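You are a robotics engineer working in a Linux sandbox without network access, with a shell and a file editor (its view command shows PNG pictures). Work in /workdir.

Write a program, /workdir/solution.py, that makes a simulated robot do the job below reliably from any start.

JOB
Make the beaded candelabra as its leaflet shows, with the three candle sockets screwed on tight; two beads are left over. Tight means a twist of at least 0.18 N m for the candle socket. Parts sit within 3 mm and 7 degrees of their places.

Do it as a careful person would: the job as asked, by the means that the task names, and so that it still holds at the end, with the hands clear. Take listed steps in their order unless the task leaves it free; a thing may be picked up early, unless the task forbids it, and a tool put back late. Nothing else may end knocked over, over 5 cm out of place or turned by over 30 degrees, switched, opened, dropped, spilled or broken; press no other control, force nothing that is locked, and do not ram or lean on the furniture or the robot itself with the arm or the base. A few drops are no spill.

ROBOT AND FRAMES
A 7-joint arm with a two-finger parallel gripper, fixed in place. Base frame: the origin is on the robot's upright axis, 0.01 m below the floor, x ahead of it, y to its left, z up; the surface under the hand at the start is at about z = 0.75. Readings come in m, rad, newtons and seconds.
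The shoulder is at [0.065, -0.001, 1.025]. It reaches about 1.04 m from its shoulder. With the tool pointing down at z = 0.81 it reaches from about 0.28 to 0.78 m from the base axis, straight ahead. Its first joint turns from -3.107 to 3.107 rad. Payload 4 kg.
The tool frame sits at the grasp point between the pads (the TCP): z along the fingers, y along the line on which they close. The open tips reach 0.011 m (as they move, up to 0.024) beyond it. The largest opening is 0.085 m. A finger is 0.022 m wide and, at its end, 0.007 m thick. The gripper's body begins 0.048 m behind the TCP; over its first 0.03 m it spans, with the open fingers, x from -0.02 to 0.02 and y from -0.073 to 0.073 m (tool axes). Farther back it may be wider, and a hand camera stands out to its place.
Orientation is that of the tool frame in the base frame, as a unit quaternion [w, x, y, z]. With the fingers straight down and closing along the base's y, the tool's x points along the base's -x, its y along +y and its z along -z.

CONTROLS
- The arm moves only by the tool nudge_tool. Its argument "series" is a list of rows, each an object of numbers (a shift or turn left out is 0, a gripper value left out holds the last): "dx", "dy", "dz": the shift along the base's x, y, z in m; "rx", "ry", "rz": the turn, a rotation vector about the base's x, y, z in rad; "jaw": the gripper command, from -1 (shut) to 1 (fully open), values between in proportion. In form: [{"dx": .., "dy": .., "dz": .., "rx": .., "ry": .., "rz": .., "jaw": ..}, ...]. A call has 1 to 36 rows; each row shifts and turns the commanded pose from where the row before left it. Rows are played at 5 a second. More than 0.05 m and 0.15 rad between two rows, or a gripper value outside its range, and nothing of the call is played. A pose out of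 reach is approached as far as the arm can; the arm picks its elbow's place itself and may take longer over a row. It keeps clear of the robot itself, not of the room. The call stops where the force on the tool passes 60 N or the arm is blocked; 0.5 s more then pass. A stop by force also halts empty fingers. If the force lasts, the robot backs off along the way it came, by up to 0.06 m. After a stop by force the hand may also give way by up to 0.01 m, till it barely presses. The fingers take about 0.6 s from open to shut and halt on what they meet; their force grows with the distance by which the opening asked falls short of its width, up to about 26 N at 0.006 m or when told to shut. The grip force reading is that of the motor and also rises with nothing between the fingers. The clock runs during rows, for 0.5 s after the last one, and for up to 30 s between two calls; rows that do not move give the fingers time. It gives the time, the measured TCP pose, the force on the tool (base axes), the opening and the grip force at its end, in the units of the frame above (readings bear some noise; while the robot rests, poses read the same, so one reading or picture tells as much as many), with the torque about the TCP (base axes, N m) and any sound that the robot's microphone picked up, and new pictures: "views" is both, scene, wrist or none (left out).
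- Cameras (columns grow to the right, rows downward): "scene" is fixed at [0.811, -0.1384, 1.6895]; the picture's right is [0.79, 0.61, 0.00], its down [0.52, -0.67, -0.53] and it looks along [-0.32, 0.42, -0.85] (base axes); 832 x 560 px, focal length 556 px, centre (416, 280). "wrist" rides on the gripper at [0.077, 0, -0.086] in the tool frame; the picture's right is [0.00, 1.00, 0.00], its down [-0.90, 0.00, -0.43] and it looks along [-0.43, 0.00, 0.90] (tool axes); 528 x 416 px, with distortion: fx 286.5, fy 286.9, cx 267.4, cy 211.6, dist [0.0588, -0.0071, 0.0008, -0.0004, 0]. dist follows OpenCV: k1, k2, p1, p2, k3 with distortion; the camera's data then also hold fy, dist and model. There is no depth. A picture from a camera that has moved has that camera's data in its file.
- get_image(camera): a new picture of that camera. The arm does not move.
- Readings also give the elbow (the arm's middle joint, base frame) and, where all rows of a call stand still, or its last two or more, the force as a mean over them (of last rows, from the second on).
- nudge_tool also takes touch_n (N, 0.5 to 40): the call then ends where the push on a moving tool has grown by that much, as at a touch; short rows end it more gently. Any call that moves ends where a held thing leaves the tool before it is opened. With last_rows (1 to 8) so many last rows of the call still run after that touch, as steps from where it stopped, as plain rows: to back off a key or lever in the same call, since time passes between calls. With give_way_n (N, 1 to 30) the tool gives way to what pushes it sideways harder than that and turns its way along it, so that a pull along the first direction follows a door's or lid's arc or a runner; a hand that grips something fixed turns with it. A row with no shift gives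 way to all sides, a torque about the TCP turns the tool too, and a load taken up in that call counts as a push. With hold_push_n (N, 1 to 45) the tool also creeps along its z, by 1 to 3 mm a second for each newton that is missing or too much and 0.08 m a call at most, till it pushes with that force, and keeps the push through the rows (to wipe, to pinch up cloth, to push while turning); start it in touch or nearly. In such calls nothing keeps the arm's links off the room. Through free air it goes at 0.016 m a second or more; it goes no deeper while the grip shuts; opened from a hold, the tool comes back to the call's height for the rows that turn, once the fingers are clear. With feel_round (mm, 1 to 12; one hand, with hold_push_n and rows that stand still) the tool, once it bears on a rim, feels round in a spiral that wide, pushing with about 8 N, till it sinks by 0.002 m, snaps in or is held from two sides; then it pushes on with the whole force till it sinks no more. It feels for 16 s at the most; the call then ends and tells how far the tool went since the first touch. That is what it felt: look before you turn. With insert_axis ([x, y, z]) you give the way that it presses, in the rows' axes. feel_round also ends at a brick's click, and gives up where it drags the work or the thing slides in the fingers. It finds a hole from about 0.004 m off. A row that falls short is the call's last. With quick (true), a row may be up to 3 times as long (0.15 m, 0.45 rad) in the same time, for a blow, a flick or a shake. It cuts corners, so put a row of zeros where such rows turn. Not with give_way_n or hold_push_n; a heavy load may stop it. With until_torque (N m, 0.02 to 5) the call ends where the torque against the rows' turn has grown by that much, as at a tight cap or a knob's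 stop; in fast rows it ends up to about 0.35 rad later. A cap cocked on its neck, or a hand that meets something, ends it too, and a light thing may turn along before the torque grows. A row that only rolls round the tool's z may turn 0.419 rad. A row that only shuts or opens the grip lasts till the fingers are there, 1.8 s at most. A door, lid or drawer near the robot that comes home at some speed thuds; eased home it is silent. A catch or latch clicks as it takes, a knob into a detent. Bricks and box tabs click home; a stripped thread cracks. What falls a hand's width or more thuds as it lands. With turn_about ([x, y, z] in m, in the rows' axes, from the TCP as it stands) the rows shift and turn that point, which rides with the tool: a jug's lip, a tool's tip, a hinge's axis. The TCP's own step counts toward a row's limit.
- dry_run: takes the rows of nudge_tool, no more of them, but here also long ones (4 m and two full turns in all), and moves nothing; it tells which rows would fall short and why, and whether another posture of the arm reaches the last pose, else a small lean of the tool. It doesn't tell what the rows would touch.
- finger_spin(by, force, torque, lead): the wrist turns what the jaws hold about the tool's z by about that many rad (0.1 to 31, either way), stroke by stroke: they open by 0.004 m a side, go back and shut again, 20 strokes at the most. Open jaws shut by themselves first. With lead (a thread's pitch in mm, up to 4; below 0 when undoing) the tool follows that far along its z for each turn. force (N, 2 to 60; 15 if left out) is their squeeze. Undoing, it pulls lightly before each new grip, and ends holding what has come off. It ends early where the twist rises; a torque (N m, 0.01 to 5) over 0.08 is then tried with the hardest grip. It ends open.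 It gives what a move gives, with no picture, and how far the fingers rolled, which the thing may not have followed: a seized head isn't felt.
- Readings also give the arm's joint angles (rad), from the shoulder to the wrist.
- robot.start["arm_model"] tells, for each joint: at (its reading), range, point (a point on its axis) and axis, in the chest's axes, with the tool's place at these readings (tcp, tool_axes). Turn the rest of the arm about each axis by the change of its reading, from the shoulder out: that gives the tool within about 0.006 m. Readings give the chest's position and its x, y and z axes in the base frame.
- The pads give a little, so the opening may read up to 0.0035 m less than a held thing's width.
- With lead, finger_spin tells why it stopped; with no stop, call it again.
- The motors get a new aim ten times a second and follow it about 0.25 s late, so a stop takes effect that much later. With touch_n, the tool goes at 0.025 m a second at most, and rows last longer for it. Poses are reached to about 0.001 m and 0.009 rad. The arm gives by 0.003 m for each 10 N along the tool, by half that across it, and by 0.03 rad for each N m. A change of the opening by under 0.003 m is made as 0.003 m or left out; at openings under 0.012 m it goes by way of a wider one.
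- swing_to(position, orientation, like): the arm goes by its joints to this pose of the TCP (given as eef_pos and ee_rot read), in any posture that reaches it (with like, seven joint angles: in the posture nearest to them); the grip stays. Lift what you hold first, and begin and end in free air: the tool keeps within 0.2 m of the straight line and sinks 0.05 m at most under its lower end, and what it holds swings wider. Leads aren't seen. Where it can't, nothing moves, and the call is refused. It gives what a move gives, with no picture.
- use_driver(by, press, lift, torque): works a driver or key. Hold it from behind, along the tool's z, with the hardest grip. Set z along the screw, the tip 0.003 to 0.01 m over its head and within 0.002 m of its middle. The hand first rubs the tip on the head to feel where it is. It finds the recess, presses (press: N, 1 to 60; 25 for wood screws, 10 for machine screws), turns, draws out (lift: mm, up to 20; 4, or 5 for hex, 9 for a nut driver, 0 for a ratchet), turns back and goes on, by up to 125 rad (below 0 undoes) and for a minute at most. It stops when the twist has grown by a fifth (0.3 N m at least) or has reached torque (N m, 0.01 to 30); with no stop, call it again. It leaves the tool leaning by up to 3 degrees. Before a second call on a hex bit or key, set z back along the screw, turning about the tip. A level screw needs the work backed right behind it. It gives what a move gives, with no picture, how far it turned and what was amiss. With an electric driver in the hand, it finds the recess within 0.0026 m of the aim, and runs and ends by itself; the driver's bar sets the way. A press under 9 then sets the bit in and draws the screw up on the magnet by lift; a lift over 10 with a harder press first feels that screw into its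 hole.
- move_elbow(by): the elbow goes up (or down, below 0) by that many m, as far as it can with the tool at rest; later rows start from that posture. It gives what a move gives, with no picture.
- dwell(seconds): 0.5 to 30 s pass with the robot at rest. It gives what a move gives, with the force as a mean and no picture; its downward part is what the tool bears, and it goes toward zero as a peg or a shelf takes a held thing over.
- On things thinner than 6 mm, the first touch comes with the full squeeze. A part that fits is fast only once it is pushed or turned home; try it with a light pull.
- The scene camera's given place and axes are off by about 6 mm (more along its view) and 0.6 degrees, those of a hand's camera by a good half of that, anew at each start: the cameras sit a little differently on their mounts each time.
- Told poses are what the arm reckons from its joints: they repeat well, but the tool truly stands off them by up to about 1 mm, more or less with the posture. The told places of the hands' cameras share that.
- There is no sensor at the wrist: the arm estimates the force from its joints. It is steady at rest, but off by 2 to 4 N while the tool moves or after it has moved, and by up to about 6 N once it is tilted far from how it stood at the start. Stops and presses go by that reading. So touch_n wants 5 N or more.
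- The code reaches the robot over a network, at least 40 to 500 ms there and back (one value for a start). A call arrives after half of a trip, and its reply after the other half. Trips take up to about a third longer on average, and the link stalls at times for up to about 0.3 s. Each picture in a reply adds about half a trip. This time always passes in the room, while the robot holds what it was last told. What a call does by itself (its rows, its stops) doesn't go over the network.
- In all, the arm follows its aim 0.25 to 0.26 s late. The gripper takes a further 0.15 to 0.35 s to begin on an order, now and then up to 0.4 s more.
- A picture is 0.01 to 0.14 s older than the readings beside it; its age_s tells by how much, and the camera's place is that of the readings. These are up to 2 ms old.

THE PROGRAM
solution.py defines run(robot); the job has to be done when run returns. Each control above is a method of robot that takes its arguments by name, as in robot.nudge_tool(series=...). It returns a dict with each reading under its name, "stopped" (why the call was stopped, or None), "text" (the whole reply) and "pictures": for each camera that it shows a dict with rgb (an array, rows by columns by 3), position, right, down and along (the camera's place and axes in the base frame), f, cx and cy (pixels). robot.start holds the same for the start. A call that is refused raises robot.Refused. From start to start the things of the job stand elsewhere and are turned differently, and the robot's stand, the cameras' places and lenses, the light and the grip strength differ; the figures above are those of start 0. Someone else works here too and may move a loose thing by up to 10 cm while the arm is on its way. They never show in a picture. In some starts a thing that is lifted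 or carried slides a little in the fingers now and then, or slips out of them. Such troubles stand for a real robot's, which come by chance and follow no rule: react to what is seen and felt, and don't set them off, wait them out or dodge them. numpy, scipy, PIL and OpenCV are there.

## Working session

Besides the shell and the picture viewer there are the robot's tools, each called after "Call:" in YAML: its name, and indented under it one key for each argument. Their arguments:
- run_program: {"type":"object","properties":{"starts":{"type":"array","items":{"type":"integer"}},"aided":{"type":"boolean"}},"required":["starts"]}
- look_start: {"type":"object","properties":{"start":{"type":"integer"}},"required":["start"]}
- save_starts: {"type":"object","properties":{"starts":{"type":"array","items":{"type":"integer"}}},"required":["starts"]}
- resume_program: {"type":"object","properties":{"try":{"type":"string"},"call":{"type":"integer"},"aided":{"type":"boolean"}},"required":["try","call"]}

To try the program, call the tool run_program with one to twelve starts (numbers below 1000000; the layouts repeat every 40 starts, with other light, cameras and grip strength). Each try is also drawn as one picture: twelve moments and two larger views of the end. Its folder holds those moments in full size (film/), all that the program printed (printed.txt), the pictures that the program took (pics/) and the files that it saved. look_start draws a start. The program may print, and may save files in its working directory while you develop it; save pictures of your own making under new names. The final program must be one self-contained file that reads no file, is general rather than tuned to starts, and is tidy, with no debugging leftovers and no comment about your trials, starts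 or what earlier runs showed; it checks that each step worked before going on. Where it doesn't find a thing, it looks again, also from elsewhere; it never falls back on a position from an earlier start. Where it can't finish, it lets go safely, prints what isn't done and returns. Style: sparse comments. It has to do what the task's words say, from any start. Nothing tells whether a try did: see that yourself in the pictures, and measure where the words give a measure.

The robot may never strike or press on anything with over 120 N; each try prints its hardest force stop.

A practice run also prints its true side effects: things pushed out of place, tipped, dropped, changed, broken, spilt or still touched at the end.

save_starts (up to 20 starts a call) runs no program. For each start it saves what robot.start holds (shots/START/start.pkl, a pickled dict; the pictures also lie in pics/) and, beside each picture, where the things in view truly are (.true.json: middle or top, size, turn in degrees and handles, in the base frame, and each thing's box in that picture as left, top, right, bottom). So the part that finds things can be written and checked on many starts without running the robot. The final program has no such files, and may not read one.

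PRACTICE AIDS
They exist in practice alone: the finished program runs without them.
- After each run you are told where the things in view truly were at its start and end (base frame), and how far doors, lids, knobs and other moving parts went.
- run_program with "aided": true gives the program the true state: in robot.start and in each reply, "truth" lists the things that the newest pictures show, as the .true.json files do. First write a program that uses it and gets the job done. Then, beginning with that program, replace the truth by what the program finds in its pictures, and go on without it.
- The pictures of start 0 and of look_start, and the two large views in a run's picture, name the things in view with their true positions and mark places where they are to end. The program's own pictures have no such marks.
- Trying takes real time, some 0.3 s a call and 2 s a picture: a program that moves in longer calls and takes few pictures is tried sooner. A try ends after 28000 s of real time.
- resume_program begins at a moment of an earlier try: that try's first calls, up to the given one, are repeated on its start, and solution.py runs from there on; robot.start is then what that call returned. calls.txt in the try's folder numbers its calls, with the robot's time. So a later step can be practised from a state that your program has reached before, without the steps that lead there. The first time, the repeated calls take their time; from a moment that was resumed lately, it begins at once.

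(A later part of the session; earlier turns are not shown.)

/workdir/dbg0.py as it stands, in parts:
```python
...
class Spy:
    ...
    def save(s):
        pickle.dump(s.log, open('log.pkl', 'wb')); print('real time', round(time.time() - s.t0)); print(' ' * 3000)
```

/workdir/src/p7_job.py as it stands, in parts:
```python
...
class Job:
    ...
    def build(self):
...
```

```bash
cd /workdir && cat src/p7_job.py dbg0.py dbg1.py exp2.py dev.py t4.py
```

```text
# ---------------------------------------------------------------- the job

TABLE_HEIGHT, THREAD_PITCH, TIGHT = 0.75, 1.25, 0.35

SEARCH = [(0, 0), (1.1, 0), (-1.1, 0), (0, 1.1), (0, -1.1), (2.2, 0), (-2.2, 0)]

# tool poses over the mat: x, y, z, yaw and pitch
TOUR = [(-0.22, 0.0, 0.3, -0.35, 0.7), (0.0, 0.0, 0.3, 0.0, 0.7), (0.24, 0.0, 0.3, 0.25, 0.7),
        (0.34, 0.0, 0.26, -1.2, 0.65), (0.27, 0.02, 0.25, -1.7, 0.1), (0.15, -0.03, 0.26, -2.4, 0.0),
        (0.0, 0.04, 0.27, 0.0, 0.2), (-0.22, 0.0, 0.25, -1.57, 0.0), (-0.26, 0.02, 0.17, 0.0, 0.1),
        (-0.27, 0.0, 0.18, 1.7, 0.1), (0.1, 0.0, 0.26, 1.4, 0.0)]


class Job:
    def __init__(self, robot):
        self.robot, self.arm = robot, Arm(robot)
        self.space, self.held = None, None
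        self.todo = list(STEPS)

    # ---- moving about

    def travel(self, target, opening=None, **options):
        arm = self.arm
        step = 0.028 if self.held else 0.045
        across = self.space.route(target, max(arm.width, opening or 0), self.held, step)
        if norm(across[-1].pos - across[0].pos) > 0.15 or len(across) > 12:
            arm.move(across[0], step=step)
            arm.right_elbow(0.6)
            arm.move(*across, step=step + 0.004)
            arm.right_elbow(0.35)
            across = []
        arm.move(*across, target, step=step, opening=opening, **options)

    def look_from(self, tool, opening=None):
        self.travel(tool, opening, views="wrist")
        return self.view()

    def view(self):
        view = self.arm.view()
        view.load = [self.arm.tool.carry(self.held)] if self.held else []
        view.hide(self.space.candelabra())
        return view

    def look_at(self, point, ray):
        return self.look_from(self.space.outlook(point, ray, self.arm.width))

    def back_off(self, distance=HOVER, **options):
        self.arm.move(shifted(self.arm.aim, -distance * self.arm.aim.axis), step=0.015, **options)

    # ---- getting to know the table

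    def locate_mat(self):
        arm = self.arm
        scene = View(self.robot.start["pictures"]["scene"], Mount())
        views = [scene, arm.view()]
        arm.move(shifted(arm.aim, max(TABLE_HEIGHT + 0.36 - arm.aim.pos[2], 0) * UP))
        for bearing in (0.6, 0.0, -0.6, 1.2, None):
            mat = find_mat(views, TABLE_HEIGHT)
            if mat:
                self.space = Space(arm, mat)
                return
            if bearing is not None:
                arm.move(pose(0.48 * heading(bearing) + arm.aim.pos * UP, downward(bearing, 0.5)), views="wrist")
                views.append(arm.view())
        raise Trouble("the mat is not to be seen")

    def tour(self, round_number):
        mat, views = self.space.mat, []
        sway = np.sin(2.4 * round_number)
        for x, y, z, yaw, pitch in TOUR:
            place = mat.world([x * (1 + 0.4 * abs(sway)), y - 0.03 * abs(sway), z])
            tool = self.space.within_reach(pose(place, downward(yaw_of(mat.rot[:, 1]) + yaw + 0.3 * sway, pitch)))
            if tool:
                views.append(self.look_from(tool))
                views[-1].hide([])
        return views

    def learn_table(self, views):
        space, mat = self.space, self.space.mat
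        balance(views, mat)
        level = [0.02, 0.02, 0.02, FIXED, FIXED, 0.05]
        adjust([mat], views, [16, 8, 4], level)
        adjust([mat], views, [6, 4, 2], level, calibrate=True)
        space.furniture = [thing for thing in (find_leaflet(views[:3], mat), find_tray(views, mat)) if thing]

    def calibrate(self, views):
        space = self.space
        beads = [part for part in space.loose if standing(part) and part.colour != "gold"]
        adjust(beads + [space.base, space.mat], views, [3, 2, 2], [0.003] * 3 + [FIXED, FIXED, 0.02], calibrate=True)
        space.mat.pos[2] = np.median([bead.pos[2] - bead.shape.height / 2 for bead in beads] + [space.base.pos[2]])
        note("calibrated", self.arm.mount.offset * 1000, space.mat.pos, space.base.pos)

    def survey(self, wanted):
        """Looks the table over, from other places each time, until the wanted kinds of part are found."""
        space = self.space
        kit = Counter([step[1:] for step in self.todo[bool(self.held):]] + SPARE)
        first = space.base is None
        for round_number in range(3):
            views = self.tour(round_number)
            if first:
                self.learn_table(views)
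            base = find_base(views, space.mat)
            if base is None:
                continue
            space.base = base
            for view in views:
                view.hide(space.candelabra())
            space.loose = find_parts(kit, views, space.mat, space.furniture + [base], 0.12 + 0.1 * round_number)
            if first:
                for view in views:
                    view.hide([])
                self.calibrate(views)
            if not Counter(wanted) - Counter((part.colour, part.shape) for part in space.loose):
                return
        if space.base is None:
            raise Trouble("the base is not to be seen")

    # ---- picking

    def inspect(self, part):
        """Takes a close look at both ends of a part that doesn't stand upright."""
        side = heading(yaw_of(part.axis))
        views = [self.look_at(part.pos, unit(end * side - UP)) for end in (1, -1)]
        seen = recognise(part.shape, part.colour, part.pos, views, self.space.mat)
        note("inspect", part, (seen.pos - part.pos) * 1000, part.axis, seen.axis, [round(support(seen, [v]), 2) for v in views])
        if support(seen, views, 1.5) < 0.35:
            raise Trouble(f"the {part} is no longer where it was")
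        part.pos, part.rot = seen.pos, seen.rot
        return views

    def pick(self, part, grip, views):
        """Checks the part's place from above the grip and takes it; False if it needs a new plan."""
        arm, mat = self.arm, self.space.mat
        hover = shifted(grip.tool, -HOVER * grip.tool.axis)
        if not views:
            views = [self.look_at(part.pos, (part.pos - hover.world(CAMERA)) * [-1, -1, 1])]
        views = views + [self.look_from(hover, grip.opening)]
        seen = part.copy()
        adjust([seen], views, [10, 6], [0.005, 0.005, 0.002, FIXED, FIXED, FIXED], holes=False)
        refine(seen, views, mat)
        note("hover", part, (seen.pos - part.pos) * 1000, seen.axis, [round(support(seen, [v], 1.5), 2) for v in views])
        if min(support(seen, views, 1.5), support(seen, views[-1:], 1.5)) < 0.3:
            raise Trouble(f"the {part} is no longer where it was")
        shift, turn = seen.pos - part.pos, norm(np.cross(seen.axis, part.axis))
        if norm(shift) > 0.004 or turn > 0.15:
            part.pos, part.rot = seen.pos, seen.rot
            return False
        part.pos = seen.pos
        tool = shifted(grip.tool, shift * [1, 1, 0.5])
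        arm.move(shifted(tool, -0.04 * tool.axis), step=0.012)
        if arm.feel(arm.corrected(tool), 0.005, touch=8) and norm(arm.tool.pos - tool.pos) > 0.002:
            raise Trouble(f"the fingers met something on the way to the {part}")
        arm.grip(0, views="wrist")
        if abs(arm.width - grip.width + 0.001) > 0.004:
            arm.grip(grip.opening)
            raise Trouble(f"the fingers did not close on the {part}")
        gripped = part.copy()
        if grip.rest is None:
            view = self.view()
            adjust([gripped], [view], [6, 3, 2], [0.002, 0.002, FIXED, FIXED, FIXED, FIXED])
            note("closed", (arm.tool.local(gripped.pos)) * 1000, arm.tool.local(part.pos) * 1000, support(gripped, [view], 1.5))
        self.held = arm.tool.relative(gripped)
        self.held.pos[1] = 0
        self.space.loose.remove(part)
        self.back_off()
        return True

    def set_down(self, rest, opening):
        arm = self.arm
        tool = rest.carry(self.held.relative(pose(np.zeros(3), np.eye(3))))
        self.travel(shifted(tool, 0.03 * UP))
        arm.feel(arm.corrected(shifted(tool, -0.001 * UP)), 0.003)
        arm.grip(opening)
        self.held = None
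        self.space.loose.append(rest)
        self.back_off()
        if tilt(rest) < 0.1 or rest.shape in (PAN, SAUCER):
            flat = resting(rest.shape, rest.colour, rest.pos, UP, self.space.mat)
            rest.pos, rest.rot = flat.pos, flat.rot
        return rest

    def fetch(self, colour, shape):
        """Ends holding such a part from above, with its bore along the tool."""
        def candidates():
            return [part for part in self.space.loose if (part.colour, part.shape) == (colour, shape)]

        if not candidates():
            self.survey([(colour, shape)])
        if not candidates():
            raise Trouble(f"no {colour} {shape.name} is to be seen")
        part = min(candidates(), key=lambda part: norm(part.pos[:2]) + 0.3 * (not standing(part)))
        for _ in range(8):
            views = [] if standing(part) else self.inspect(part)
            grip = self.space.plan(part)
            if grip is None:
                raise Trouble(f"the {part} cannot be reached")
            note("plan", part, part.pos, grip.tool.axis, grip.opening, grip.rest and (self.space.mat.local(grip.rest.pos), tilt(grip.rest)))
            if self.pick(part, grip, views):
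                if grip.rest is None:
                    return
                part = self.set_down(grip.rest, grip.opening)
        raise Trouble(f"the {part} would not stand upright")

    # ---- building

    def rod_tip(self, rod):
        return self.space.base.world([ROD_PITCH * (rod - 1), 0, ROD_TOPS[rod]])

    def seat(self, rod, colour, shape):
        """The place of the next part on a rod, in the base's frame."""
        x = ROD_PITCH * (rod - 1)
        foot = FIRST_SEAT + sum(RISE[part.shape] for part in self.space.built if part.pos[0] == x)
        return Body(shape, colour, [x, 0, foot + shape.height / 2])

    def over_rod(self, rod, yaw, gap):
        """The tool pose that holds the part upright with the mouth of its bore this far over the rod."""
        rotation = downward(yaw)
        rotation = rot(arc(rotation @ self.held.axis, UP)) @ rotation
        mouth = self.held.world([0, 0, -self.held.shape.height / 2])
        return pose(self.rod_tip(rod) + gap * UP - rotation @ mouth, rotation)

    def sight_rod(self, rod):
        """Measures the base from two opposite sides of the rod; gives the hand's yaw for threading."""
        space = self.space
        for _ in range(3):
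            bearing, square = yaw_of(self.rod_tip(rod) - self.arm.shoulder), yaw_of(space.base.rot[:, 0])
            yaw = min(square + np.pi / 4 + np.arange(4) * np.pi / 2, key=lambda yaw: abs(wrap(yaw - bearing)))
            views = []
            for turn in (-np.pi / 2, np.pi / 2):
                views.append(self.look_from(self.over_rod(rod, yaw + turn, ROD_TOPS[1] - ROD_TOPS[rod] + 0.035)))
                views[-1].hide(space.candelabra()[1:])
            base = space.base.copy()
            adjust([base], views, [6, 3, 2], [0.003, 0.003, 0.001, FIXED, FIXED, 0.02])
            note("base", (base.pos - space.base.pos) * 1000, rotvec(base.rot @ space.base.rot.T) * 1000, [round(support(base, [v]), 2) for v in views])
            if min(support(base, [view]) for view in views) > 0.3:
                space.base = base
                return yaw
            self.survey([])
        raise Trouble("the base does not stay in sight")

    def enter(self, rod, yaw):
        """Brings the bore onto the rod, trying round about where it meets the tip."""
        arm = self.arm
        arm.move(self.over_rod(rod, yaw, 0.035), step=0.02)
        arm.right_elbow(0.3)
        arm.move(self.over_rod(rod, yaw, 0.02), step=0.008)
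        for dx, dy in SEARCH:
            aside = downward(yaw) @ [dx, dy, 0] / 1000
            arm.move(arm.corrected(shifted(self.over_rod(rod, yaw, 0.003), aside)), step=0.006, views="wrist")
            note("aligned", (arm.tool.pos - self.over_rod(rod, yaw, 0.003).pos) @ downward(yaw) * 1000)
            touched = arm.feel(shifted(arm.aim, -0.012 * UP), 0.0015)
            depth = self.over_rod(rod, yaw, 0).pos[2] - arm.tool.pos[2]
            note("enter", (dx, dy), touched, depth * 1000)
            if depth > 0.0035:
                return
            arm.move(shifted(arm.aim, (depth + 0.004) * UP), shifted(arm.aim, (depth + 0.012) * UP), step=0.005)
        raise Trouble(f"the {self.held} would not go on its rod")

    def slide_on(self, rod, yaw, seat):
        arm = self.arm
        to_seat = ROD_TOPS[rod] - seat.pos[2] + seat.shape.height / 2
        lowest = max(self.over_rod(rod, yaw, 0.001 - to_seat).pos[2], self.rod_tip(rod)[2] - 0.043)
        for touch in (8, 12):
            if arm.tool.pos[2] > lowest + 0.003:
                arm.feel(shifted(arm.aim, (lowest - arm.tool.pos[2]) * UP), 0.005, touch)
        arm.grip(2 * seat.shape.radius + 0.011)

    def screw_on(self, rod, yaw):
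        arm = self.arm
        for _ in range(4):
            stopped = arm.spin(by=20, lead=THREAD_PITCH, torque=TIGHT)
            note("spun", (self.over_rod(rod, yaw, 0).pos - arm.tool.pos) * 1000)
            if stopped:
                return
        raise Trouble("the socket does not come tight")

    def fit(self, rod, colour, shape):
        space = self.space
        seat = self.seat(rod, colour, shape)
        yaw = self.sight_rod(rod)
        self.enter(rod, yaw)
        if shape is SOCKET:
            self.screw_on(rod, yaw)
        else:
            self.slide_on(rod, yaw, seat)
        self.held = None
        self.arm.move(shifted(self.arm.aim, (self.rod_tip(rod)[2] + 0.07 - self.arm.aim.pos[2]) * UP),
                      step=0.02, views="wrist")
        view, part = self.arm.view(), space.base.carry(seat)
        adjust([part], [view], [4, 2], [0.0005, 0.0005, 0.003, FIXED, FIXED, FIXED], holes=False)
        note("placed", part, (space.base.local(part.pos) - seat.pos) * 1000, support(part, [view], 1.5, holes=False))
        space.built.append(seat)

    def build(self):
        self.locate_mat()
        self.survey([step[1:] for step in STEPS])
        while self.todo:
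            rod, colour, shape = self.todo[0]
            note("=====", rod, colour, shape.name)
            for attempt in range(4):
                try:
                    self.fetch(colour, shape)
                    self.fit(rod, colour, shape)
                    break
                except Trouble as trouble:
                    note("TROUBLE", trouble)
                    if self.held and self.arm.width > 0.02:
                        raise
                    self.held = None
                    self.back_off()
                    self.arm.grip(FULL_OPEN)
                    self.survey([(colour, shape)])
            else:
                raise Trouble("gave up")
            self.todo.pop(0)



import time, pickle
np.set_printoptions(suppress=True, precision=3, linewidth=200, legacy="1.25")
class Spy:
    def __init__(s, robot):
        s.r = robot; s.start = robot.start; s.Refused = robot.Refused; s.log = [('start', {}, robot.start)]; s.n = 0; s.t0 = time.time()
    def __getattr__(s, name):
        def f(**k):
            t = time.time(); s.n += 1
            try: l = getattr(s.r, name)(**k)
            except s.Refused as e:
                s.log.append((name, k, str(e))); print(f'  #{s.n} {name} REFUSED {e}'); raise
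            s.log.append((name, k, l))
            skip = ('stopped', 'text', 't', 'eef_pos', 'ee_rot', 'force', 'ft_torque', 'grip_width', 'gripper_force', 'joint angles', 'elbow', 'chest position', 'chest axes', 'truth', 'pictures', "joints allow a turn about the tool's z of", 'mean force', 'taken')
            ex = {a: b for a, b in l.items() if a not in skip and not a.startswith('stopped')}
            o = {a: b for a, b in k.items() if a not in ('series', 'position', 'orientation', 'like')}
            print(f"  #{s.n} {name[:5]} {len(k.get('series', ()))} {o or ''} t={l.get('t')} p={l.get('eef_pos')} F={l.get('force')} w={l.get('grip_width')} {(l['stopped'] or '')[:s.cut]} {ex or ''} real={time.time() - t:.1f}")
            return l
        return f
    cut = 70
    def save(s):
        pickle.dump(s.log, open('log.pkl', 'wb')); print('real time', round(time.time() - s.t0)); print(' ' * 3000)
def note(*a):
    print(*[round(float(x),3) if isinstance(x,(float,np.floating)) else x for x in a])
def run(r):
    robot=Spy(r); job=Job(robot)
    try:
        job.locate_mat(); job.survey([s[1:] for s in STEPS])
        for p in job.space.loose:
            if p.colour=='gold' or not standing(p):
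                try:
                    robot.log.append(('mark',{},(p.shape.name,p.colour,p.pos,p.rot,job.arm.mount.offset,job.arm.mount.gain,job.space.mat.pos,job.space.mat.rot))); job.inspect(p)
                except Trouble as e: print('TROUBLE',e)
    finally: robot.save()
import glob,pickle,json,time,sys
for f in sorted(glob.glob('/workdir/src/p*.py')): exec(compile(open(f).read(),f,'exec'))
from mont import mont
np.set_printoptions(suppress=True,precision=4,linewidth=200,legacy="1.25")
def q2R(q): return Rotation.from_quat([q[1],q[2],q[3],q[0]]).as_matrix()
def mkview(l,mount): return View(l['pictures']['wrist'],mount,Body(None,None,l['eef_pos'],q2R(l['ee_rot'])),l['grip_width'])
def draw(view,bodies,sc=2,free=True):
    im=cv2.resize(view.rgb[...,::-1],None,fx=sc,fy=sc,interpolation=cv2.INTER_CUBIC)
    if free:
        c,_=cv2.findContours(cv2.resize(view.free,None,fx=sc,fy=sc).astype('u1'),cv2.RETR_LIST,cv2.CHAIN_APPROX_NONE); cv2.drawContours(im,c,-1,(255,0,0),1)
    for b in bodies:
        for P in (outline(b,view)[0],hole_outline(b,view)[0]):
            for p in (view.project(P)+.5)*sc-.5:
                if abs(p).max()<1e4: cv2.circle(im,(int(p[0]*16),int(p[1]*16)),12,(0,255,0),-1,cv2.LINE_AA,4)
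    return im
def crop(view,bodies,r=None,out=300):
    b=bodies[0]; c=view.project(b.pos); r=r or int(0.04/norm(b.pos-view.pos)*290)
    sc=max(1,int(round(out/2/r))); im=draw(view,bodies,sc)
    return cv2.resize(cv2.getRectSubPix(im,(2*r*sc,2*r*sc),tuple(np.clip(c,0,[527,415])*sc)),(out,out))
exec(open('/workdir/dbg1.py').read())
def load(d):
    L=pickle.load(open(d+'/log.pkl','rb')); m=Mount()
    return L[0][2],[mkview(l,m) for _,_,l in L if isinstance(l,dict) and 'wrist' in l.get('pictures',{})]
def ecrop(v,b,reach=3,out=260,txt=None):
    c=v.project(b.pos); r=int(1.45*max(b.shape.radius,.018)/((b.pos-v.pos)@v.rot[:,2])*290)+2; sc=out/(2*r)
    M=np.array([[sc,0,out/2-sc*c[0]],[0,sc,out/2-sc*c[1]]]); im=cv2.warpAffine(v.rgb[...,::-1].copy(),M,(out,out),flags=cv2.INTER_CUBIC)
    for (P,N),col in ((outline(b,v),b.colour),(hole_outline(b,v),'dark')):
        px=v.project(P); ok=v.sees(px)
        if not ok.any(): continue
        o,w=find_edges(v,px[ok],N[ok],reach,col)
        for p,n,oo,ww in zip(px[ok],N[ok],o,w):
            cv2.circle(im,tuple((M@np.r_[p,1]).round().astype(int).tolist()),1,(255,0,0),-1)
            cv2.circle(im,tuple((M@np.r_[p+oo*n,1]).round().astype(int).tolist()),1,(0,int(255*ww),int(255*(1-ww))),-1)
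    cv2.putText(im,txt or '%.2f'%support(b,[v]),(2,14),0,.5,(255,255,255)); return im
from dev import *
import dev
class R: pass
def world(d):
    st,V=load(d); R.start=st; job=Job(R); job.arm.mount=V[0].mount
    job.space=Space(job.arm,find_mat([View(st['pictures']['scene'],Mount()),V[0]],.75))
    job.tour=lambda k:V[1:12]
    job.survey([]); return job
if __name__=='__main__':
  for d in sorted(glob.glob(sys.argv[1])):
    print(d); dev.note=lambda *a:0
    job=world(d); sp=job.space
    for p in sp.loose:
        t=time.time(); g=sp.plan(p)
        if g is None or g.rest or g.opening-g.width<.01: print('  ',p,sp.mat.local(p.pos).round(2),round(tilt(p),2),g and (round(angle(g.tool.axis,-UP),2),round(g.opening-g.width,3),round(sp.room(g.tool,g.width,g.opening,p),3),g.rest and (sp.mat.local(g.rest.pos).round(2),round(tilt(g.rest),2))),round(time.time()-t,1))
```

View /workdir/start0/pics/000_scene.png

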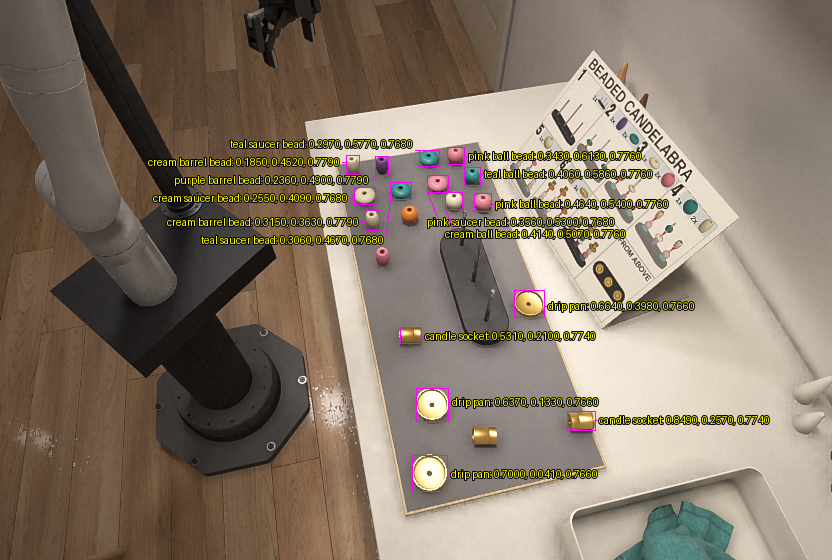

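```bash
cd /workdir && python - <<'E'
import re
s=open('src/p7_job.py').read()
a=s.index('TOUR = ['); b=s.index('class Job')
s=s[:a]+'''TOUR = [(-0.24, 0.0, 0.3, -0.35, 0.7), (0.0, 0.0, 0.3, 0.0, 0.7), (0.24, 0.0, 0.3, 0.25, 0.7),
        (0.34, 0.0, 0.26, -1.2, 0.65), (0.35, -0.07, 0.28, -1.3, 0.2), (0.24, -0.17, 0.25, -2.7, 0.0),
        (0.12, 0.06, 0.29, 0.2, 0.2), (-0.17, -0.07, 0.28, -1.3, 0.2), (-0.25, 0.06, 0.23, -0.4, 0.0),
        (-0.42, -0.01, 0.23, 1.2, 0.0), (-0.32, -0.1, 0.27, 2.5, 0.0), (0.17, -0.01, 0.26, 1.1, 0.0)]


'''+s[b:]
open('src/p7_job.py','w').write(s)
E
cat > exp3.py <<'E'
def run(r):
    robot=Spy(r); job=Job(robot)
    try:
        job.build()
    except Exception as e:
        import traceback; print(traceback.format_exc())
    finally: robot.save()
E
cat src/p*.py dbg0.py dbg1.py exp3.py > solution.py; python -c "import ast;ast.parse(open('solution.py').read())"; df -h . | tail -1; du -sh runs
```

```text
/dev/vda        252G  1.9G   80G   3% /
447M	runs
```

Call:
run_program:
  starts: [0,1,2,32]
  aided: true

```text
start 0: the program ran to its end; ended at 850 s after 411 calls; force stops 0; side effects: candle bead on the floor; picture: runs/011_start0/film.png
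truly, at the start (base frame, m): teal saucer bead middle [0.297, 0.577, 0.768], turned -40.0 degrees; pink ball bead middle [0.464, 0.54, 0.776], turned -40.0 degrees; cream barrel bead middle [0.185, 0.452, 0.779], turned 152.0 degrees; drip pan middle [0.664, 0.398, 0.766], turned -11.0 degrees; purple barrel bead middle [0.236, 0.49, 0.779], turned 157.0 degrees; cream saucer bead middle [0.255, 0.409, 0.768], turned -40.0 degrees; teal ball bead middle [0.406, 0.586, 0.776], turned -40.0 degrees; pink saucer bead middle [0.356, 0.53, 0.768], turned -40.0 degrees; cream ball bead middle [0.414, 0.507, 0.776], turned -128.0 degrees; drip pan middle [0.7, 0.041, 0.766], turned -97.0 degrees; teal saucer bead middle [0.306, 0.467, 0.768], turned -40.0 degrees; pink ball bead middle [0.343, 0.613, 0.776], turned 176.0 degrees; cream barrel bead middle [0.315, 0.363, 0.779], turned -40.0 degrees; drip pan middle [0.637, 0.133, 0.766], turned -132.0 degrees; candle socket middle [0.849, 0.257, 0.774], turned -139.0 degrees; candle socket middle [0.531, 0.21, 0.774], turned 40.0 degrees
truly, at the end (base frame, m): drip pan middle [0.664, 0.398, 0.766], turned -11.0 degrees; drip pan middle [0.7, 0.041, 0.766], turned -97.0 degrees; cream barrel bead middle [0.165, 0.229, 0.023], turned -61.0 degrees; drip pan middle [0.637, 0.133, 0.766], turned -132.0 degrees; candle socket middle [0.846, 0.259, 0.773], turned 135.0 degrees; candle socket middle [0.529, 0.212, 0.773], turned 126.0 degrees; candle socket middle [0.739, 0.138, 0.773], turned -49.0 degrees; candelabra base middle [0.558, 0.367, 0.847], turned -40.0 degrees; grey project board middle [0.53, 0.333, 0.755], turned -40.0 degrees; pink barrel bead middle [0.389, 0.307, 0.779], turned -40.0 degrees

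start 1: the program ran to its end; ended at 1224 s after 517 calls; force stops 0; side effects: candle cup is still touched; picture: runs/011_start1/film.png
truly, at the start (base frame, m): teal saucer bead middle [0.173, 0.601, 0.765], turned -43.0 degrees; pink ball bead middle [0.338, 0.554, 0.773], turned -43.0 degrees; cream barrel bead middle [0.067, 0.498, 0.776], turned -92.0 degrees; drip pan middle [0.564, 0.267, 0.763], turned 162.0 degrees; purple barrel bead middle [0.138, 0.517, 0.776], turned -95.0 degrees; cream saucer bead middle [0.122, 0.435, 0.765], turned -43.0 degrees; teal ball bead middle [0.282, 0.604, 0.773], turned -43.0 degrees; pink saucer bead middle [0.222, 0.533, 0.765], turned -159.0 degrees; cream ball bead middle [0.271, 0.487, 0.773], turned 157.0 degrees; drip pan middle [0.581, 0.06, 0.763], turned 89.0 degrees; teal saucer bead middle [0.186, 0.477, 0.765], turned 140.0 degrees; pink ball bead middle [0.226, 0.656, 0.773], turned -43.0 degrees; cream barrel bead middle [0.179, 0.386, 0.776], turned -43.0 degrees; drip pan middle [0.444, 0.147, 0.763], turned 59.0 degrees; candle socket middle [0.448, 0.243, 0.77], turned -59.0 degrees; candle socket middle [0.382, 0.235, 0.77], turned 85.0 degrees
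truly, at the end (base frame, m): teal saucer bead middle [0.486, 0.32, 0.787], turned -70.0 degrees; pink ball bead middle [0.361, 0.435, 0.812], turned 51.0 degrees; cream barrel bead middle [0.485, 0.32, 0.846], turned -112.0 degrees; drip pan middle [0.485, 0.32, 0.871], turned -168.0 degrees; purple barrel bead middle [0.423, 0.377, 0.797], turned 121.0 degrees; cream saucer bead middle [0.423, 0.377, 0.825], turned -180.0 degrees; teal ball bead middle [0.423, 0.377, 0.849], turned -180.0 degrees; pink saucer bead middle [0.423, 0.378, 0.874], turned 74.0 degrees; cream ball bead middle [0.423, 0.378, 0.898], turned 148.0 degrees; drip pan middle [0.36, 0.436, 0.871], turned 113.0 degrees; teal saucer bead middle [0.36, 0.435, 0.787], turned 123.0 degrees; pink ball bead middle [0.485, 0.319, 0.811], turned -62.0 degrees; cream barrel bead middle [0.36, 0.436, 0.846], turned -83.0 degrees; drip pan middle [0.444, 0.147, 0.763], turned 59.0 degrees; candle socket middle [0.532, 0.159, 0.811], turned 146.0 degrees; candle socket middle [0.361, 0.435, 0.889], turned -74.0 degrees

start 2: the program ran to its end; ended at 1764 s after 640 calls; force stops 0; side effects: none; picture: runs/011_start2/film.png
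truly, at the start (base frame, m): teal saucer bead middle [0.244, 0.622, 0.768], turned -42.0 degrees; pink ball bead middle [0.41, 0.579, 0.776], turned -42.0 degrees; cream barrel bead middle [0.166, 0.532, 0.779], turned -59.0 degrees; drip pan middle [0.621, 0.269, 0.766], turned -109.0 degrees; purple barrel bead middle [0.193, 0.596, 0.779], turned 57.0 degrees; cream saucer bead middle [0.197, 0.455, 0.768], turned -42.0 degrees; teal ball bead middle [0.353, 0.627, 0.776], turned -42.0 degrees; pink saucer bead middle [0.301, 0.573, 0.768], turned -42.0 degrees; cream ball bead middle [0.346, 0.505, 0.776], turned 167.0 degrees; drip pan middle [0.768, 0.203, 0.766], turned 66.0 degrees; teal saucer bead middle [0.249, 0.512, 0.768], turned -42.0 degrees; pink ball bead middle [0.277, 0.681, 0.776], turned 176.0 degrees; cream barrel bead middle [0.255, 0.407, 0.779], turned -42.0 degrees; drip pan middle [0.42, 0.273, 0.766], turned 165.0 degrees; candle socket middle [0.48, 0.172, 0.773], turned -173.0 degrees; candle socket middle [0.517, 0.271, 0.773], turned 12.0 degrees
truly, at the end (base frame, m): teal saucer bead middle [0.563, 0.348, 0.79], turned -71.0 degrees; pink ball bead middle [0.436, 0.461, 0.815], turned 66.0 degrees; cream barrel bead middle [0.562, 0.348, 0.85], turned -75.0 degrees; drip pan middle [0.563, 0.348, 0.875], turned -78.0 degrees; purple barrel bead middle [0.499, 0.404, 0.801], turned 35.0 degrees; cream saucer bead middle [0.499, 0.404, 0.828], turned 5.0 degrees; teal ball bead middle [0.499, 0.404, 0.853], turned -50.0 degrees; pink saucer bead middle [0.499, 0.404, 0.877], turned -174.0 degrees; cream ball bead middle [0.499, 0.404, 0.902], turned 157.0 degrees; drip pan middle [0.499, 0.404, 0.923], turned -35.0 degrees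; teal saucer bead middle [0.435, 0.46, 0.79], turned -88.0 degrees; pink ball bead middle [0.562, 0.348, 0.815], turned 113.0 degrees; cream barrel bead middle [0.435, 0.461, 0.85], turned -68.0 degrees; drip pan middle [0.435, 0.461, 0.875], turned 168.0 degrees; candle socket middle [0.435, 0.461, 0.892], turned -85.0 degrees; candle socket middle [0.563, 0.348, 0.892], turned -113.0 degrees

start 32: the program ran to its end; ended at 1815 s after 633 calls; force stops 0; side effects: none; picture: runs/011_start32/film.png
truly, at the start (base frame, m): teal saucer bead middle [0.257, 0.514, 0.754], turned -51.0 degrees; pink ball bead middle [0.414, 0.445, 0.761], turned -51.0 degrees; cream barrel bead middle [0.084, 0.448, 0.748], turned -4.0 degrees; drip pan middle [0.605, 0.08, 0.751], turned -121.0 degrees; purple barrel bead middle [0.198, 0.465, 0.764], turned -51.0 degrees; cream saucer bead middle [0.154, 0.38, 0.754], turned -135.0 degrees; teal ball bead middle [0.365, 0.501, 0.761], turned -51.0 degrees; pink saucer bead middle [0.311, 0.468, 0.754], turned -159.0 degrees; cream ball bead middle [0.353, 0.396, 0.761], turned -51.0 degrees; drip pan middle [0.731, -0.002, 0.751], turned 100.0 degrees; teal saucer bead middle [0.244, 0.404, 0.754], turned -51.0 degrees; pink ball bead middle [0.293, 0.558, 0.761], turned 38.0 degrees; cream barrel bead middle [0.234, 0.276, 0.764], turned 170.0 degrees; drip pan middle [0.365, 0.093, 0.751], turned 70.0 degrees; candle socket middle [0.569, 0.307, 0.759], turned -46.0 degrees; candle socket middle [0.554, 0.022, 0.759], turned -115.0 degrees
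truly, at the end (base frame, m): teal saucer bead middle [0.528, 0.193, 0.776], turned -147.0 degrees; pink ball bead middle [0.42, 0.324, 0.8], turned -68.0 degrees; cream barrel bead middle [0.528, 0.193, 0.835], turned -78.0 degrees; drip pan middle [0.527, 0.193, 0.86], turned -79.0 degrees; purple barrel bead middle [0.474, 0.258, 0.786], turned -124.0 degrees; cream saucer bead middle [0.473, 0.258, 0.814], turned 85.0 degrees; teal ball bead middle [0.474, 0.258, 0.838], turned -47.0 degrees; pink saucer bead middle [0.473, 0.258, 0.863], turned -169.0 degrees; cream ball bead middle [0.474, 0.258, 0.887], turned -157.0 degrees; drip pan middle [0.473, 0.258, 0.909], turned 157.0 degrees; teal saucer bead middle [0.42, 0.324, 0.776], turned 17.0 degrees; pink ball bead middle [0.528, 0.193, 0.8], turned 30.0 degrees; cream barrel bead middle [0.421, 0.324, 0.835], turned -104.0 degrees; drip pan middle [0.421, 0.324, 0.86], turned -171.0 degrees; candle socket middle [0.474, 0.258, 0.926], turned -135.0 degrees; candle socket middle [0.42, 0.324, 0.878], turned -45.0 degrees
```

View /workdir/runs/011_start2/film.png

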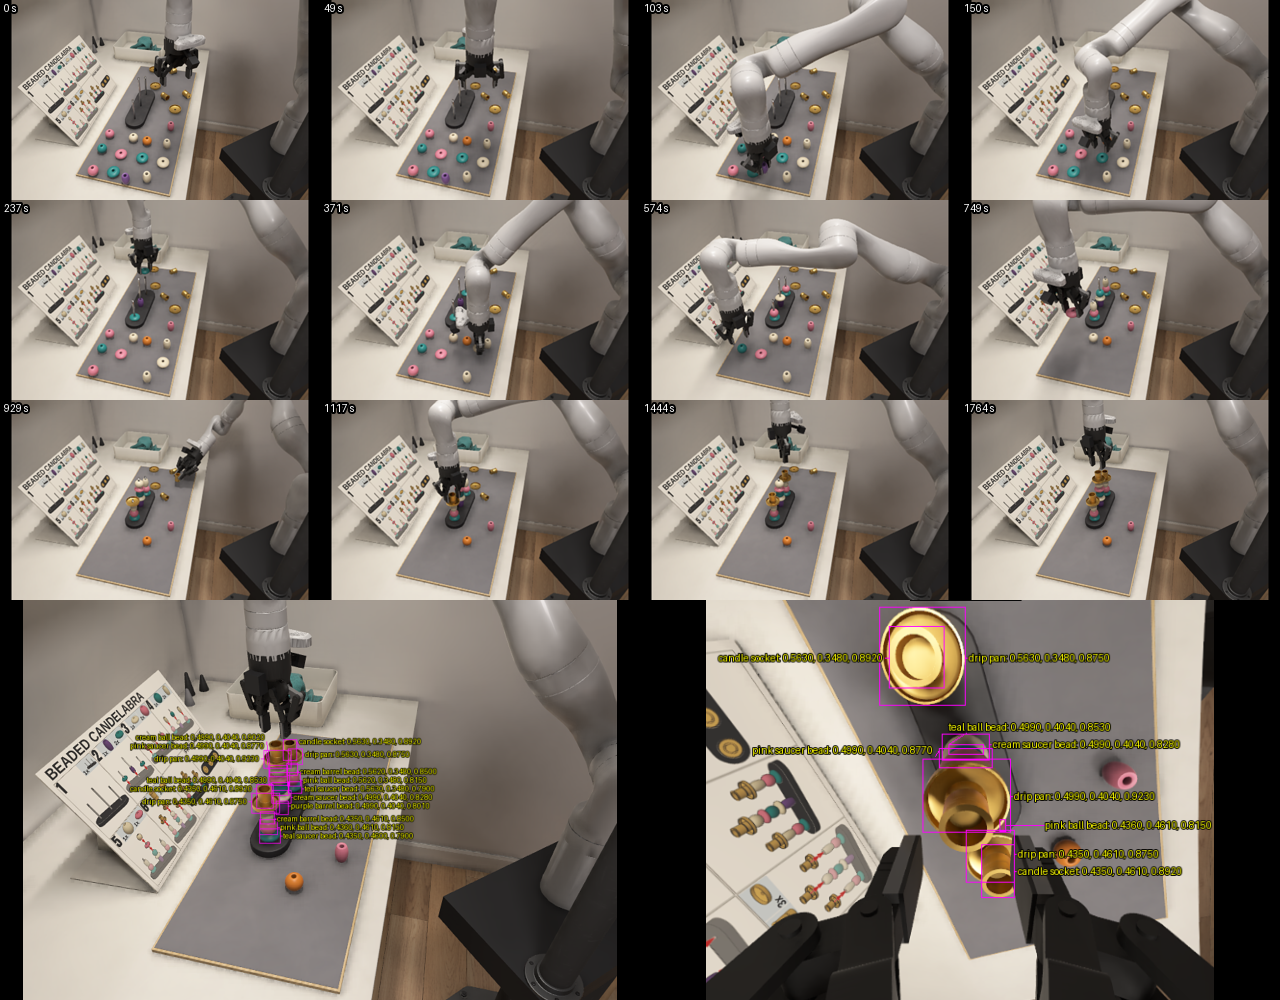

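```bash
cd /workdir; wc runs/011_start*/printed.txt; grep -h "real time" runs/011*/printed.txt; grep -v "^  #" runs/011_start2/printed.txt | cut -c1-170 | head -230
```

```text
   543   6220  48904 runs/011_start0/printed.txt
   690   7951  61613 runs/011_start1/printed.txt
   816   9814  74268 runs/011_start2/printed.txt
   812   9738  74020 runs/011_start32/printed.txt
  2861  33723 258805 total
real time 667
real time 1394
real time 2457
real time 2523
mat 0.523 [0.468 0.36  0.75 ]
leaflet 0.42 [-0.037  0.221 -0.01 ] 0.035
tray 0.378 [0.544 0.206 0.   ] [-0. -0.  0.]
base 0.81 [0.    0.045 0.001]
    gold socket 0.91 [ 0.139 -0.142  0.014] [ 0.992  0.121 -0.029] 3
    gold socket 0.885 [ 0.102 -0.043  0.014] [-0.979 -0.203 -0.009] 2
    gold socket 0.875 [ 0.332 -0.037  0.014] [ 0.039 -0.999 -0.006] 1
calibrated [-1.775 -0.556  5.707 -0.512 -1.152 -3.064] [0.468 0.371 0.759] [0.498 0.404 0.76 ]
===== 1 purple barrel
plan purple barrel [0.192 0.596 0.778] [ 0. -0. -1.] 0.044 None
hover purple barrel [ 0.237 -0.293 -0.003] [-0. -0.  1.] [0.87, 0.8]
closed [ 0.11  -0.01  14.422] [ 0.428 -0.084 14.422] 0.676
base [-0.334  0.126 -0.371] [-0.    0.    1.54] [0.92, 0.86]
aligned [ 0.732  0.163 -0.058]
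enter (0, 0) False 8.942
placed purple barrel [-0.137 -0.128 -0.664] 0.852
===== 0 teal saucer
plan teal saucer [0.249 0.512 0.767] [-0. -0. -1.] 0.06 None
hover teal saucer [ 0.153 -0.178  0.259] [ 0. -0.  1.] [0.96, 0.96]
closed [-0.033 -0.007 15.96 ] [ 0.214  0.818 15.96 ] 0.725
base [0.044 0.115 0.066] [0.    0.    0.012] [0.83, 0.96]
aligned [0.161 0.13  0.147]
enter (0, 0) False 9.847
placed teal saucer [ 0.473 -0.599 -1.805] 0.947
===== 2 teal saucer
plan teal saucer [0.243 0.622 0.767] [ 0. -0. -1.] 0.06 None
hover teal saucer [-0.08  -0.306  0.139] [ 0. -0.  1.] [0.97, 0.95]
closed [ 0.139 -0.493 15.126] [-0.174 -0.409 15.128] 0.84
base [-0.247  0.083 -0.011] [-0.    -0.     0.916] [0.95, 0.83]
aligned [0.417 0.266 0.602]
enter (0, 0) False 9.802
placed teal saucer [-0.259 -0.269 -2.143] 0.955
===== 1 cream saucer
plan cream saucer [0.196 0.455 0.768] [ 0. -0. -1.] 0.06 None
hover cream saucer [ 0.351 -0.176  0.152] [0. 0. 1.] [0.98, 0.99]
closed [ 0.695 -0.117 15.385] [ 0.397 -0.216 15.386] 0.899
TROUBLE stopped in row 4: the held thing left the tool; the commanded pose is now the measured one
base 0.786 [-0.     0.045  0.001]
    gold socket 0.91 [ 0.137 -0.139  0.014] [ 0.992  0.125 -0.02 ] 3
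    gold socket 0.894 [ 0.329 -0.039  0.013] [ 0.037 -0.999 -0.007] 2
    gold socket 0.888 [ 0.099 -0.041  0.014] [-0.98  -0.2   -0.006] 1
plan cream saucer [0.26  0.439 0.768] [-0.  0. -1.] 0.06 None
hover cream saucer [ 0.092  0.236 -0.416] [ 0. -0.  1.] [0.87, 0.88]
closed [ 1.209 -0.226 15.538] [ 0.58  -0.711 15.538] 0.739
base [-0.273 -0.115  0.09 ] [-0.    -0.    -0.305] [0.96, 0.85]
aligned [ 0.449  0.093 -0.142]
enter (0, 0) False 8.458
placed cream saucer [0.453 0.289 0.185] 0.952
===== 0 pink ball
plan pink ball [0.409 0.579 0.776] [-0. -0. -1.] 0.052 None
hover pink ball [-0.205  0.06  -0.723] [0. 0. 1.] [0.98, 0.94]
closed [-0.106 -0.057 11.296] [-0.203  0.693 11.296] 0.821
base [ 0.317  0.129 -0.37 ] [0.    0.    0.977] [0.82, 0.97]
aligned [-0.272 -0.56  -0.053]
enter (0, 0) False 9.247
placed pink ball [-0.242  0.814  0.967] 0.948
===== 2 pink ball
plan pink ball [0.276 0.681 0.776] [ 0.144  0.068 -0.987] 0.052 (array([ 0.22 , -0.08 ,  0.015]), 0.0)
hover pink ball [ 0.514 -0.421  0.443] [-0.  0.  1.] [0.98, 0.96]
plan pink ball [0.58  0.165 0.775] [ 0.  0. -1.] 0.052 None
hover pink ball [-0.427 -0.886  0.83 ] [-0.  0.  1.] [0.96, 0.92]
closed [ 0.221  0.197 10.637] [-0.135 -0.722 10.631] 0.838
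base [-0.145 -0.083  0.107] [-0.    -0.     0.994] [0.97, 0.81]
aligned [ 0.326 -0.122 -0.106]
enter (0, 0) False 8.594
placed pink ball [0.316 0.09  1.888] 0.954
===== 1 teal ball
plan teal ball [0.352 0.627 0.775] [ 0. -0. -1.] 0.052 None
hover teal ball [ 0.2    0.256 -0.732] [-0. -0.  1.] [0.88, 0.91]
closed [ 0.308 -0.112 11.019] [ 0.607  0.494 11.023] 0.709
base [ 0.096  0.122 -0.142] [-0.     0.    -1.468] [0.94, 0.87]
aligned [-0.214 -0.2    0.131]
enter (0, 0) False 8.831
placed teal ball [ 0.209 -0.644 -1.704] 0.916
===== 0 cream barrel
plan cream barrel [0.254 0.404 0.779] [-0. -0. -1.] 0.044 None
hover cream barrel [-0.093 -0.939 -0.347] [-0.  0.  1.] [0.98, 0.97]
closed [-0.698  0.264 13.578] [-0.153 -0.07  13.581] 0.728
base [-0.159 -0.137 -0.162] [-0.     0.     0.495] [0.85, 0.95]
aligned [ 0.126 -0.24   0.133]
enter (0, 0) False 9.733
placed cream barrel [-0.346  0.234  0.991] 0.911
===== 2 cream barrel
plan cream barrel [0.165 0.532 0.778] [ 0. -0. -1.] 0.044 None
hover cream barrel [ 0.15   0.097 -0.187] [-0. -0.  1.] [0.98, 0.97]
closed [ 0.192  0.051 14.198] [ 0.211  0.956 14.201] 0.748
base [-0.053 -0.078 -0.436] [-0.   -0.    1.63] [0.95, 0.8]
aligned [-0.189  0.156 -0.285]
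enter (0, 0) False 8.815
placed cream barrel [0.17  0.311 1.407] 0.887
===== 1 pink saucer
plan pink saucer [0.3   0.573 0.769] [-0. -0. -1.] 0.06 None
hover pink saucer [ 0.254 -0.067 -0.47 ] [ 0. -0.  1.] [0.98, 0.98]
closed [ 0.36   0.167 16.094] [ 0.127  0.167 16.095] 0.842
base [ 0.064 -0.014  0.602] [-0.     0.    -3.768] [0.95, 0.84]
aligned [ 0.458 -0.155 -0.486]
enter (0, 0) False 8.814
placed pink saucer [-0.349  0.457  0.46 ] 0.925
===== 1 cream ball
plan cream ball [0.345 0.505 0.776] [ 0. -0. -1.] 0.052 None
hover cream ball [-0.128  0.181 -0.434] [-0.  0.  1.] [0.97, 0.93]
closed [ 0.563  0.203 11.846] [ 0.169  0.383 11.845] 0.719
base [ 0.07  -0.036 -0.299] [-0.     0.     0.628] [0.94, 0.86]
aligned [-0.486  0.133 -0.435]
enter (0, 0) False 8.565
placed cream ball [0.295 0.411 1.953] 0.945
===== 0 gold drip pan
plan gold drip pan [0.419 0.273 0.767] [-0. -0. -1.] 0.071 None
hover gold drip pan [-0.302 -0.518 -1.441] [0. 0. 1.] [0.92, 0.94]
closed [ 0.843  0.141 16.386] [ 0.08  -0.371 16.386] 0.888
base [0.133 0.178 0.206] [0.   0.   1.47] [0.9, 0.98]
aligned [ 0.371 -0.082  0.213]
enter (0, 0) False 9.213
placed gold drip pan [ 0.238  0.469 -0.589] 0.883
===== 0 gold socket
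inspect gold socket [-0.051 -0.736 -0.128] [ 0.992  0.125 -0.02 ] [0.992 0.128 0.021] [0.96, 0.51]
plan gold socket [0.478 0.175 0.773] [-0.592 -0.076 -0.802] 0.045 (array([ 0.22 , -0.08 ,  0.019]), 0.009687876521574254)
hover gold socket [ 0.068  0.661 -0.191] [0.991 0.137 0.009] [0.83, 0.9, 0.86]
plan gold socket [0.58  0.165 0.778] [ 0.  0. -1.] 0.045 None
hover gold socket [ 0.219 -0.489  0.474] [-0.  0.  1.] [0.92, 0.91]
closed [ 0.031  0.208 14.292] [ 0.174  0.446 14.292] 0.98
base [-0.029 -0.069  0.061] [ 0.     0.    -0.165] [0.95, 0.98]
aligned [0.177 0.26  0.379]
enter (0, 0) False 6.279
spun [ 0.151 -0.193  9.179]
spun [ 0.051 -0.193  9.379]
placed gold socket [0.057 0.088 0.676] 0.426
===== 2 gold drip pan
plan gold drip pan [0.62  0.27  0.767] [-0. -0. -1.] 0.071 None
hover gold drip pan [ 0.524 -0.131 -1.942] [ 0. -0.  1.] [0.95, 0.85]
closed [ 0.08   0.024 17.063] [ 0.494 -0.325 17.065] 0.766
base [-0.213  0.153 -0.505] [-0.    -0.     0.792] [0.94, 0.9]
aligned [ 0.164 -0.125 -0.056]
enter (0, 0) False 8.644
placed gold drip pan [0.144 0.1   0.267] 0.85
===== 2 gold socket
inspect gold socket [ 0.331 -0.095 -0.089] [-0.98  -0.2   -0.006] [-0.98  -0.197  0.   ] [0.96, 0.96]
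plan gold socket [0.516 0.275 0.773] [ 0.308  0.062 -0.949] 0.045 (array([ 0.2  , -0.04 ,  0.014]), 1.5707861652526462)
hover gold socket [ 0.022 -0.076 -0.013] [-0.98  -0.199 -0.001] [0.97, 0.98, 0.98]
inspect gold socket [-0.205 -0.016 -0.84 ] [-0.947  0.32   0.   ] [-0.945  0.326  0.022] [0.96, 0.93]
plan gold socket [0.591 0.209 0.773] [ 0.678 -0.234 -0.697] 0.045 (array([ 0.2  , -0.04 ,  0.019]), 0.009288202585998068)
hover gold socket [ 0.018 -0.103  0.073] [-0.947  0.321  0.018] [0.97, 0.97, 0.95]
plan gold socket [0.592 0.209 0.778] [ 0.  0. -1.] 0.045 None
hover gold socket [ 0.248 -0.033  0.068] [ 0. -0.  1.] [0.94, 0.92]
closed [ 0.354 -0.224 15.1  ] [ 0.557 -0.139 15.1  ] 0.954
base [-0.251 -0.178  0.265] [-0.    -0.     0.495] [0.97, 0.88]
aligned [ 0.18   0.124 -0.353]
enter (0, 0) False 6.347
spun [-0.788 -0.388  9.547]
spun [-1.088 -0.888 11.847]
placed gold socket [0.35  0.184 0.881] 0.445
===== 1 gold drip pan
plan gold drip pan [0.768 0.204 0.766] [ 0.075  0.141 -0.987] 0.071 (array([ 0.22 , -0.04 ,  0.006]), 0.0)
hover gold drip pan [ 0.061  0.144 -0.405] [0. 0. 1.] [0.99, 0.94]
plan gold drip pan [0.607 0.195 0.765] [ 0.  0. -1.] 0.071 None
hover gold drip pan [-0.079 -0.946  0.064] [ 0. -0.  1.] [0.91, 0.89]
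closed [-0.381  0.248 15.701] [-0.553  0.504 15.701] 0.868
base [ 0.446 -0.06   0.348] [-0.    -0.    -2.411] [0.98, 0.89]
aligned [ 0.243 -0.377 -0.503]
enter (0, 0) False 8.197
placed gold drip pan [-0.299  0.113 -0.137] 0.909
===== 1 gold socket
inspect gold socket [-0.273  0.591 -0.025] [ 0.037 -0.999 -0.007] [ 0.029 -0.999  0.017] [0.94, 0.86]
plan gold socket [0.689 0.125 0.772] [-0.021  0.717 -0.697] 0.045 (array([ 0.22 , -0.04 ,  0.019]), 0.005826283454878029)
hover gold socket [0.01  0.102 0.159] [ 0.029 -0.999  0.012] [0.96, 0.91, 0.95]
plan gold socket [0.607 0.195 0.778] [ 0.  0. -1.] 0.045 None
hover gold socket [-0.406 -0.411  0.35 ] [ 0. -0.  1.] [0.92, 0.92]
closed [ 0.813 -0.092 15.718] [ 0.744 -0.517 15.717] 0.993
base [-0.14   0.021  0.021] [-0.    -0.    -0.094] [0.97, 0.91]
aligned [ 0.513 -0.596  0.031]
enter (0, 0) False 6.731
spun [-1.376 -0.527  9.231]
spun [-2.076  1.273 10.631]
placed gold socket [0.169 0.426 0.755] 0.304
real time 2457
                                                                                                                                                                          
```

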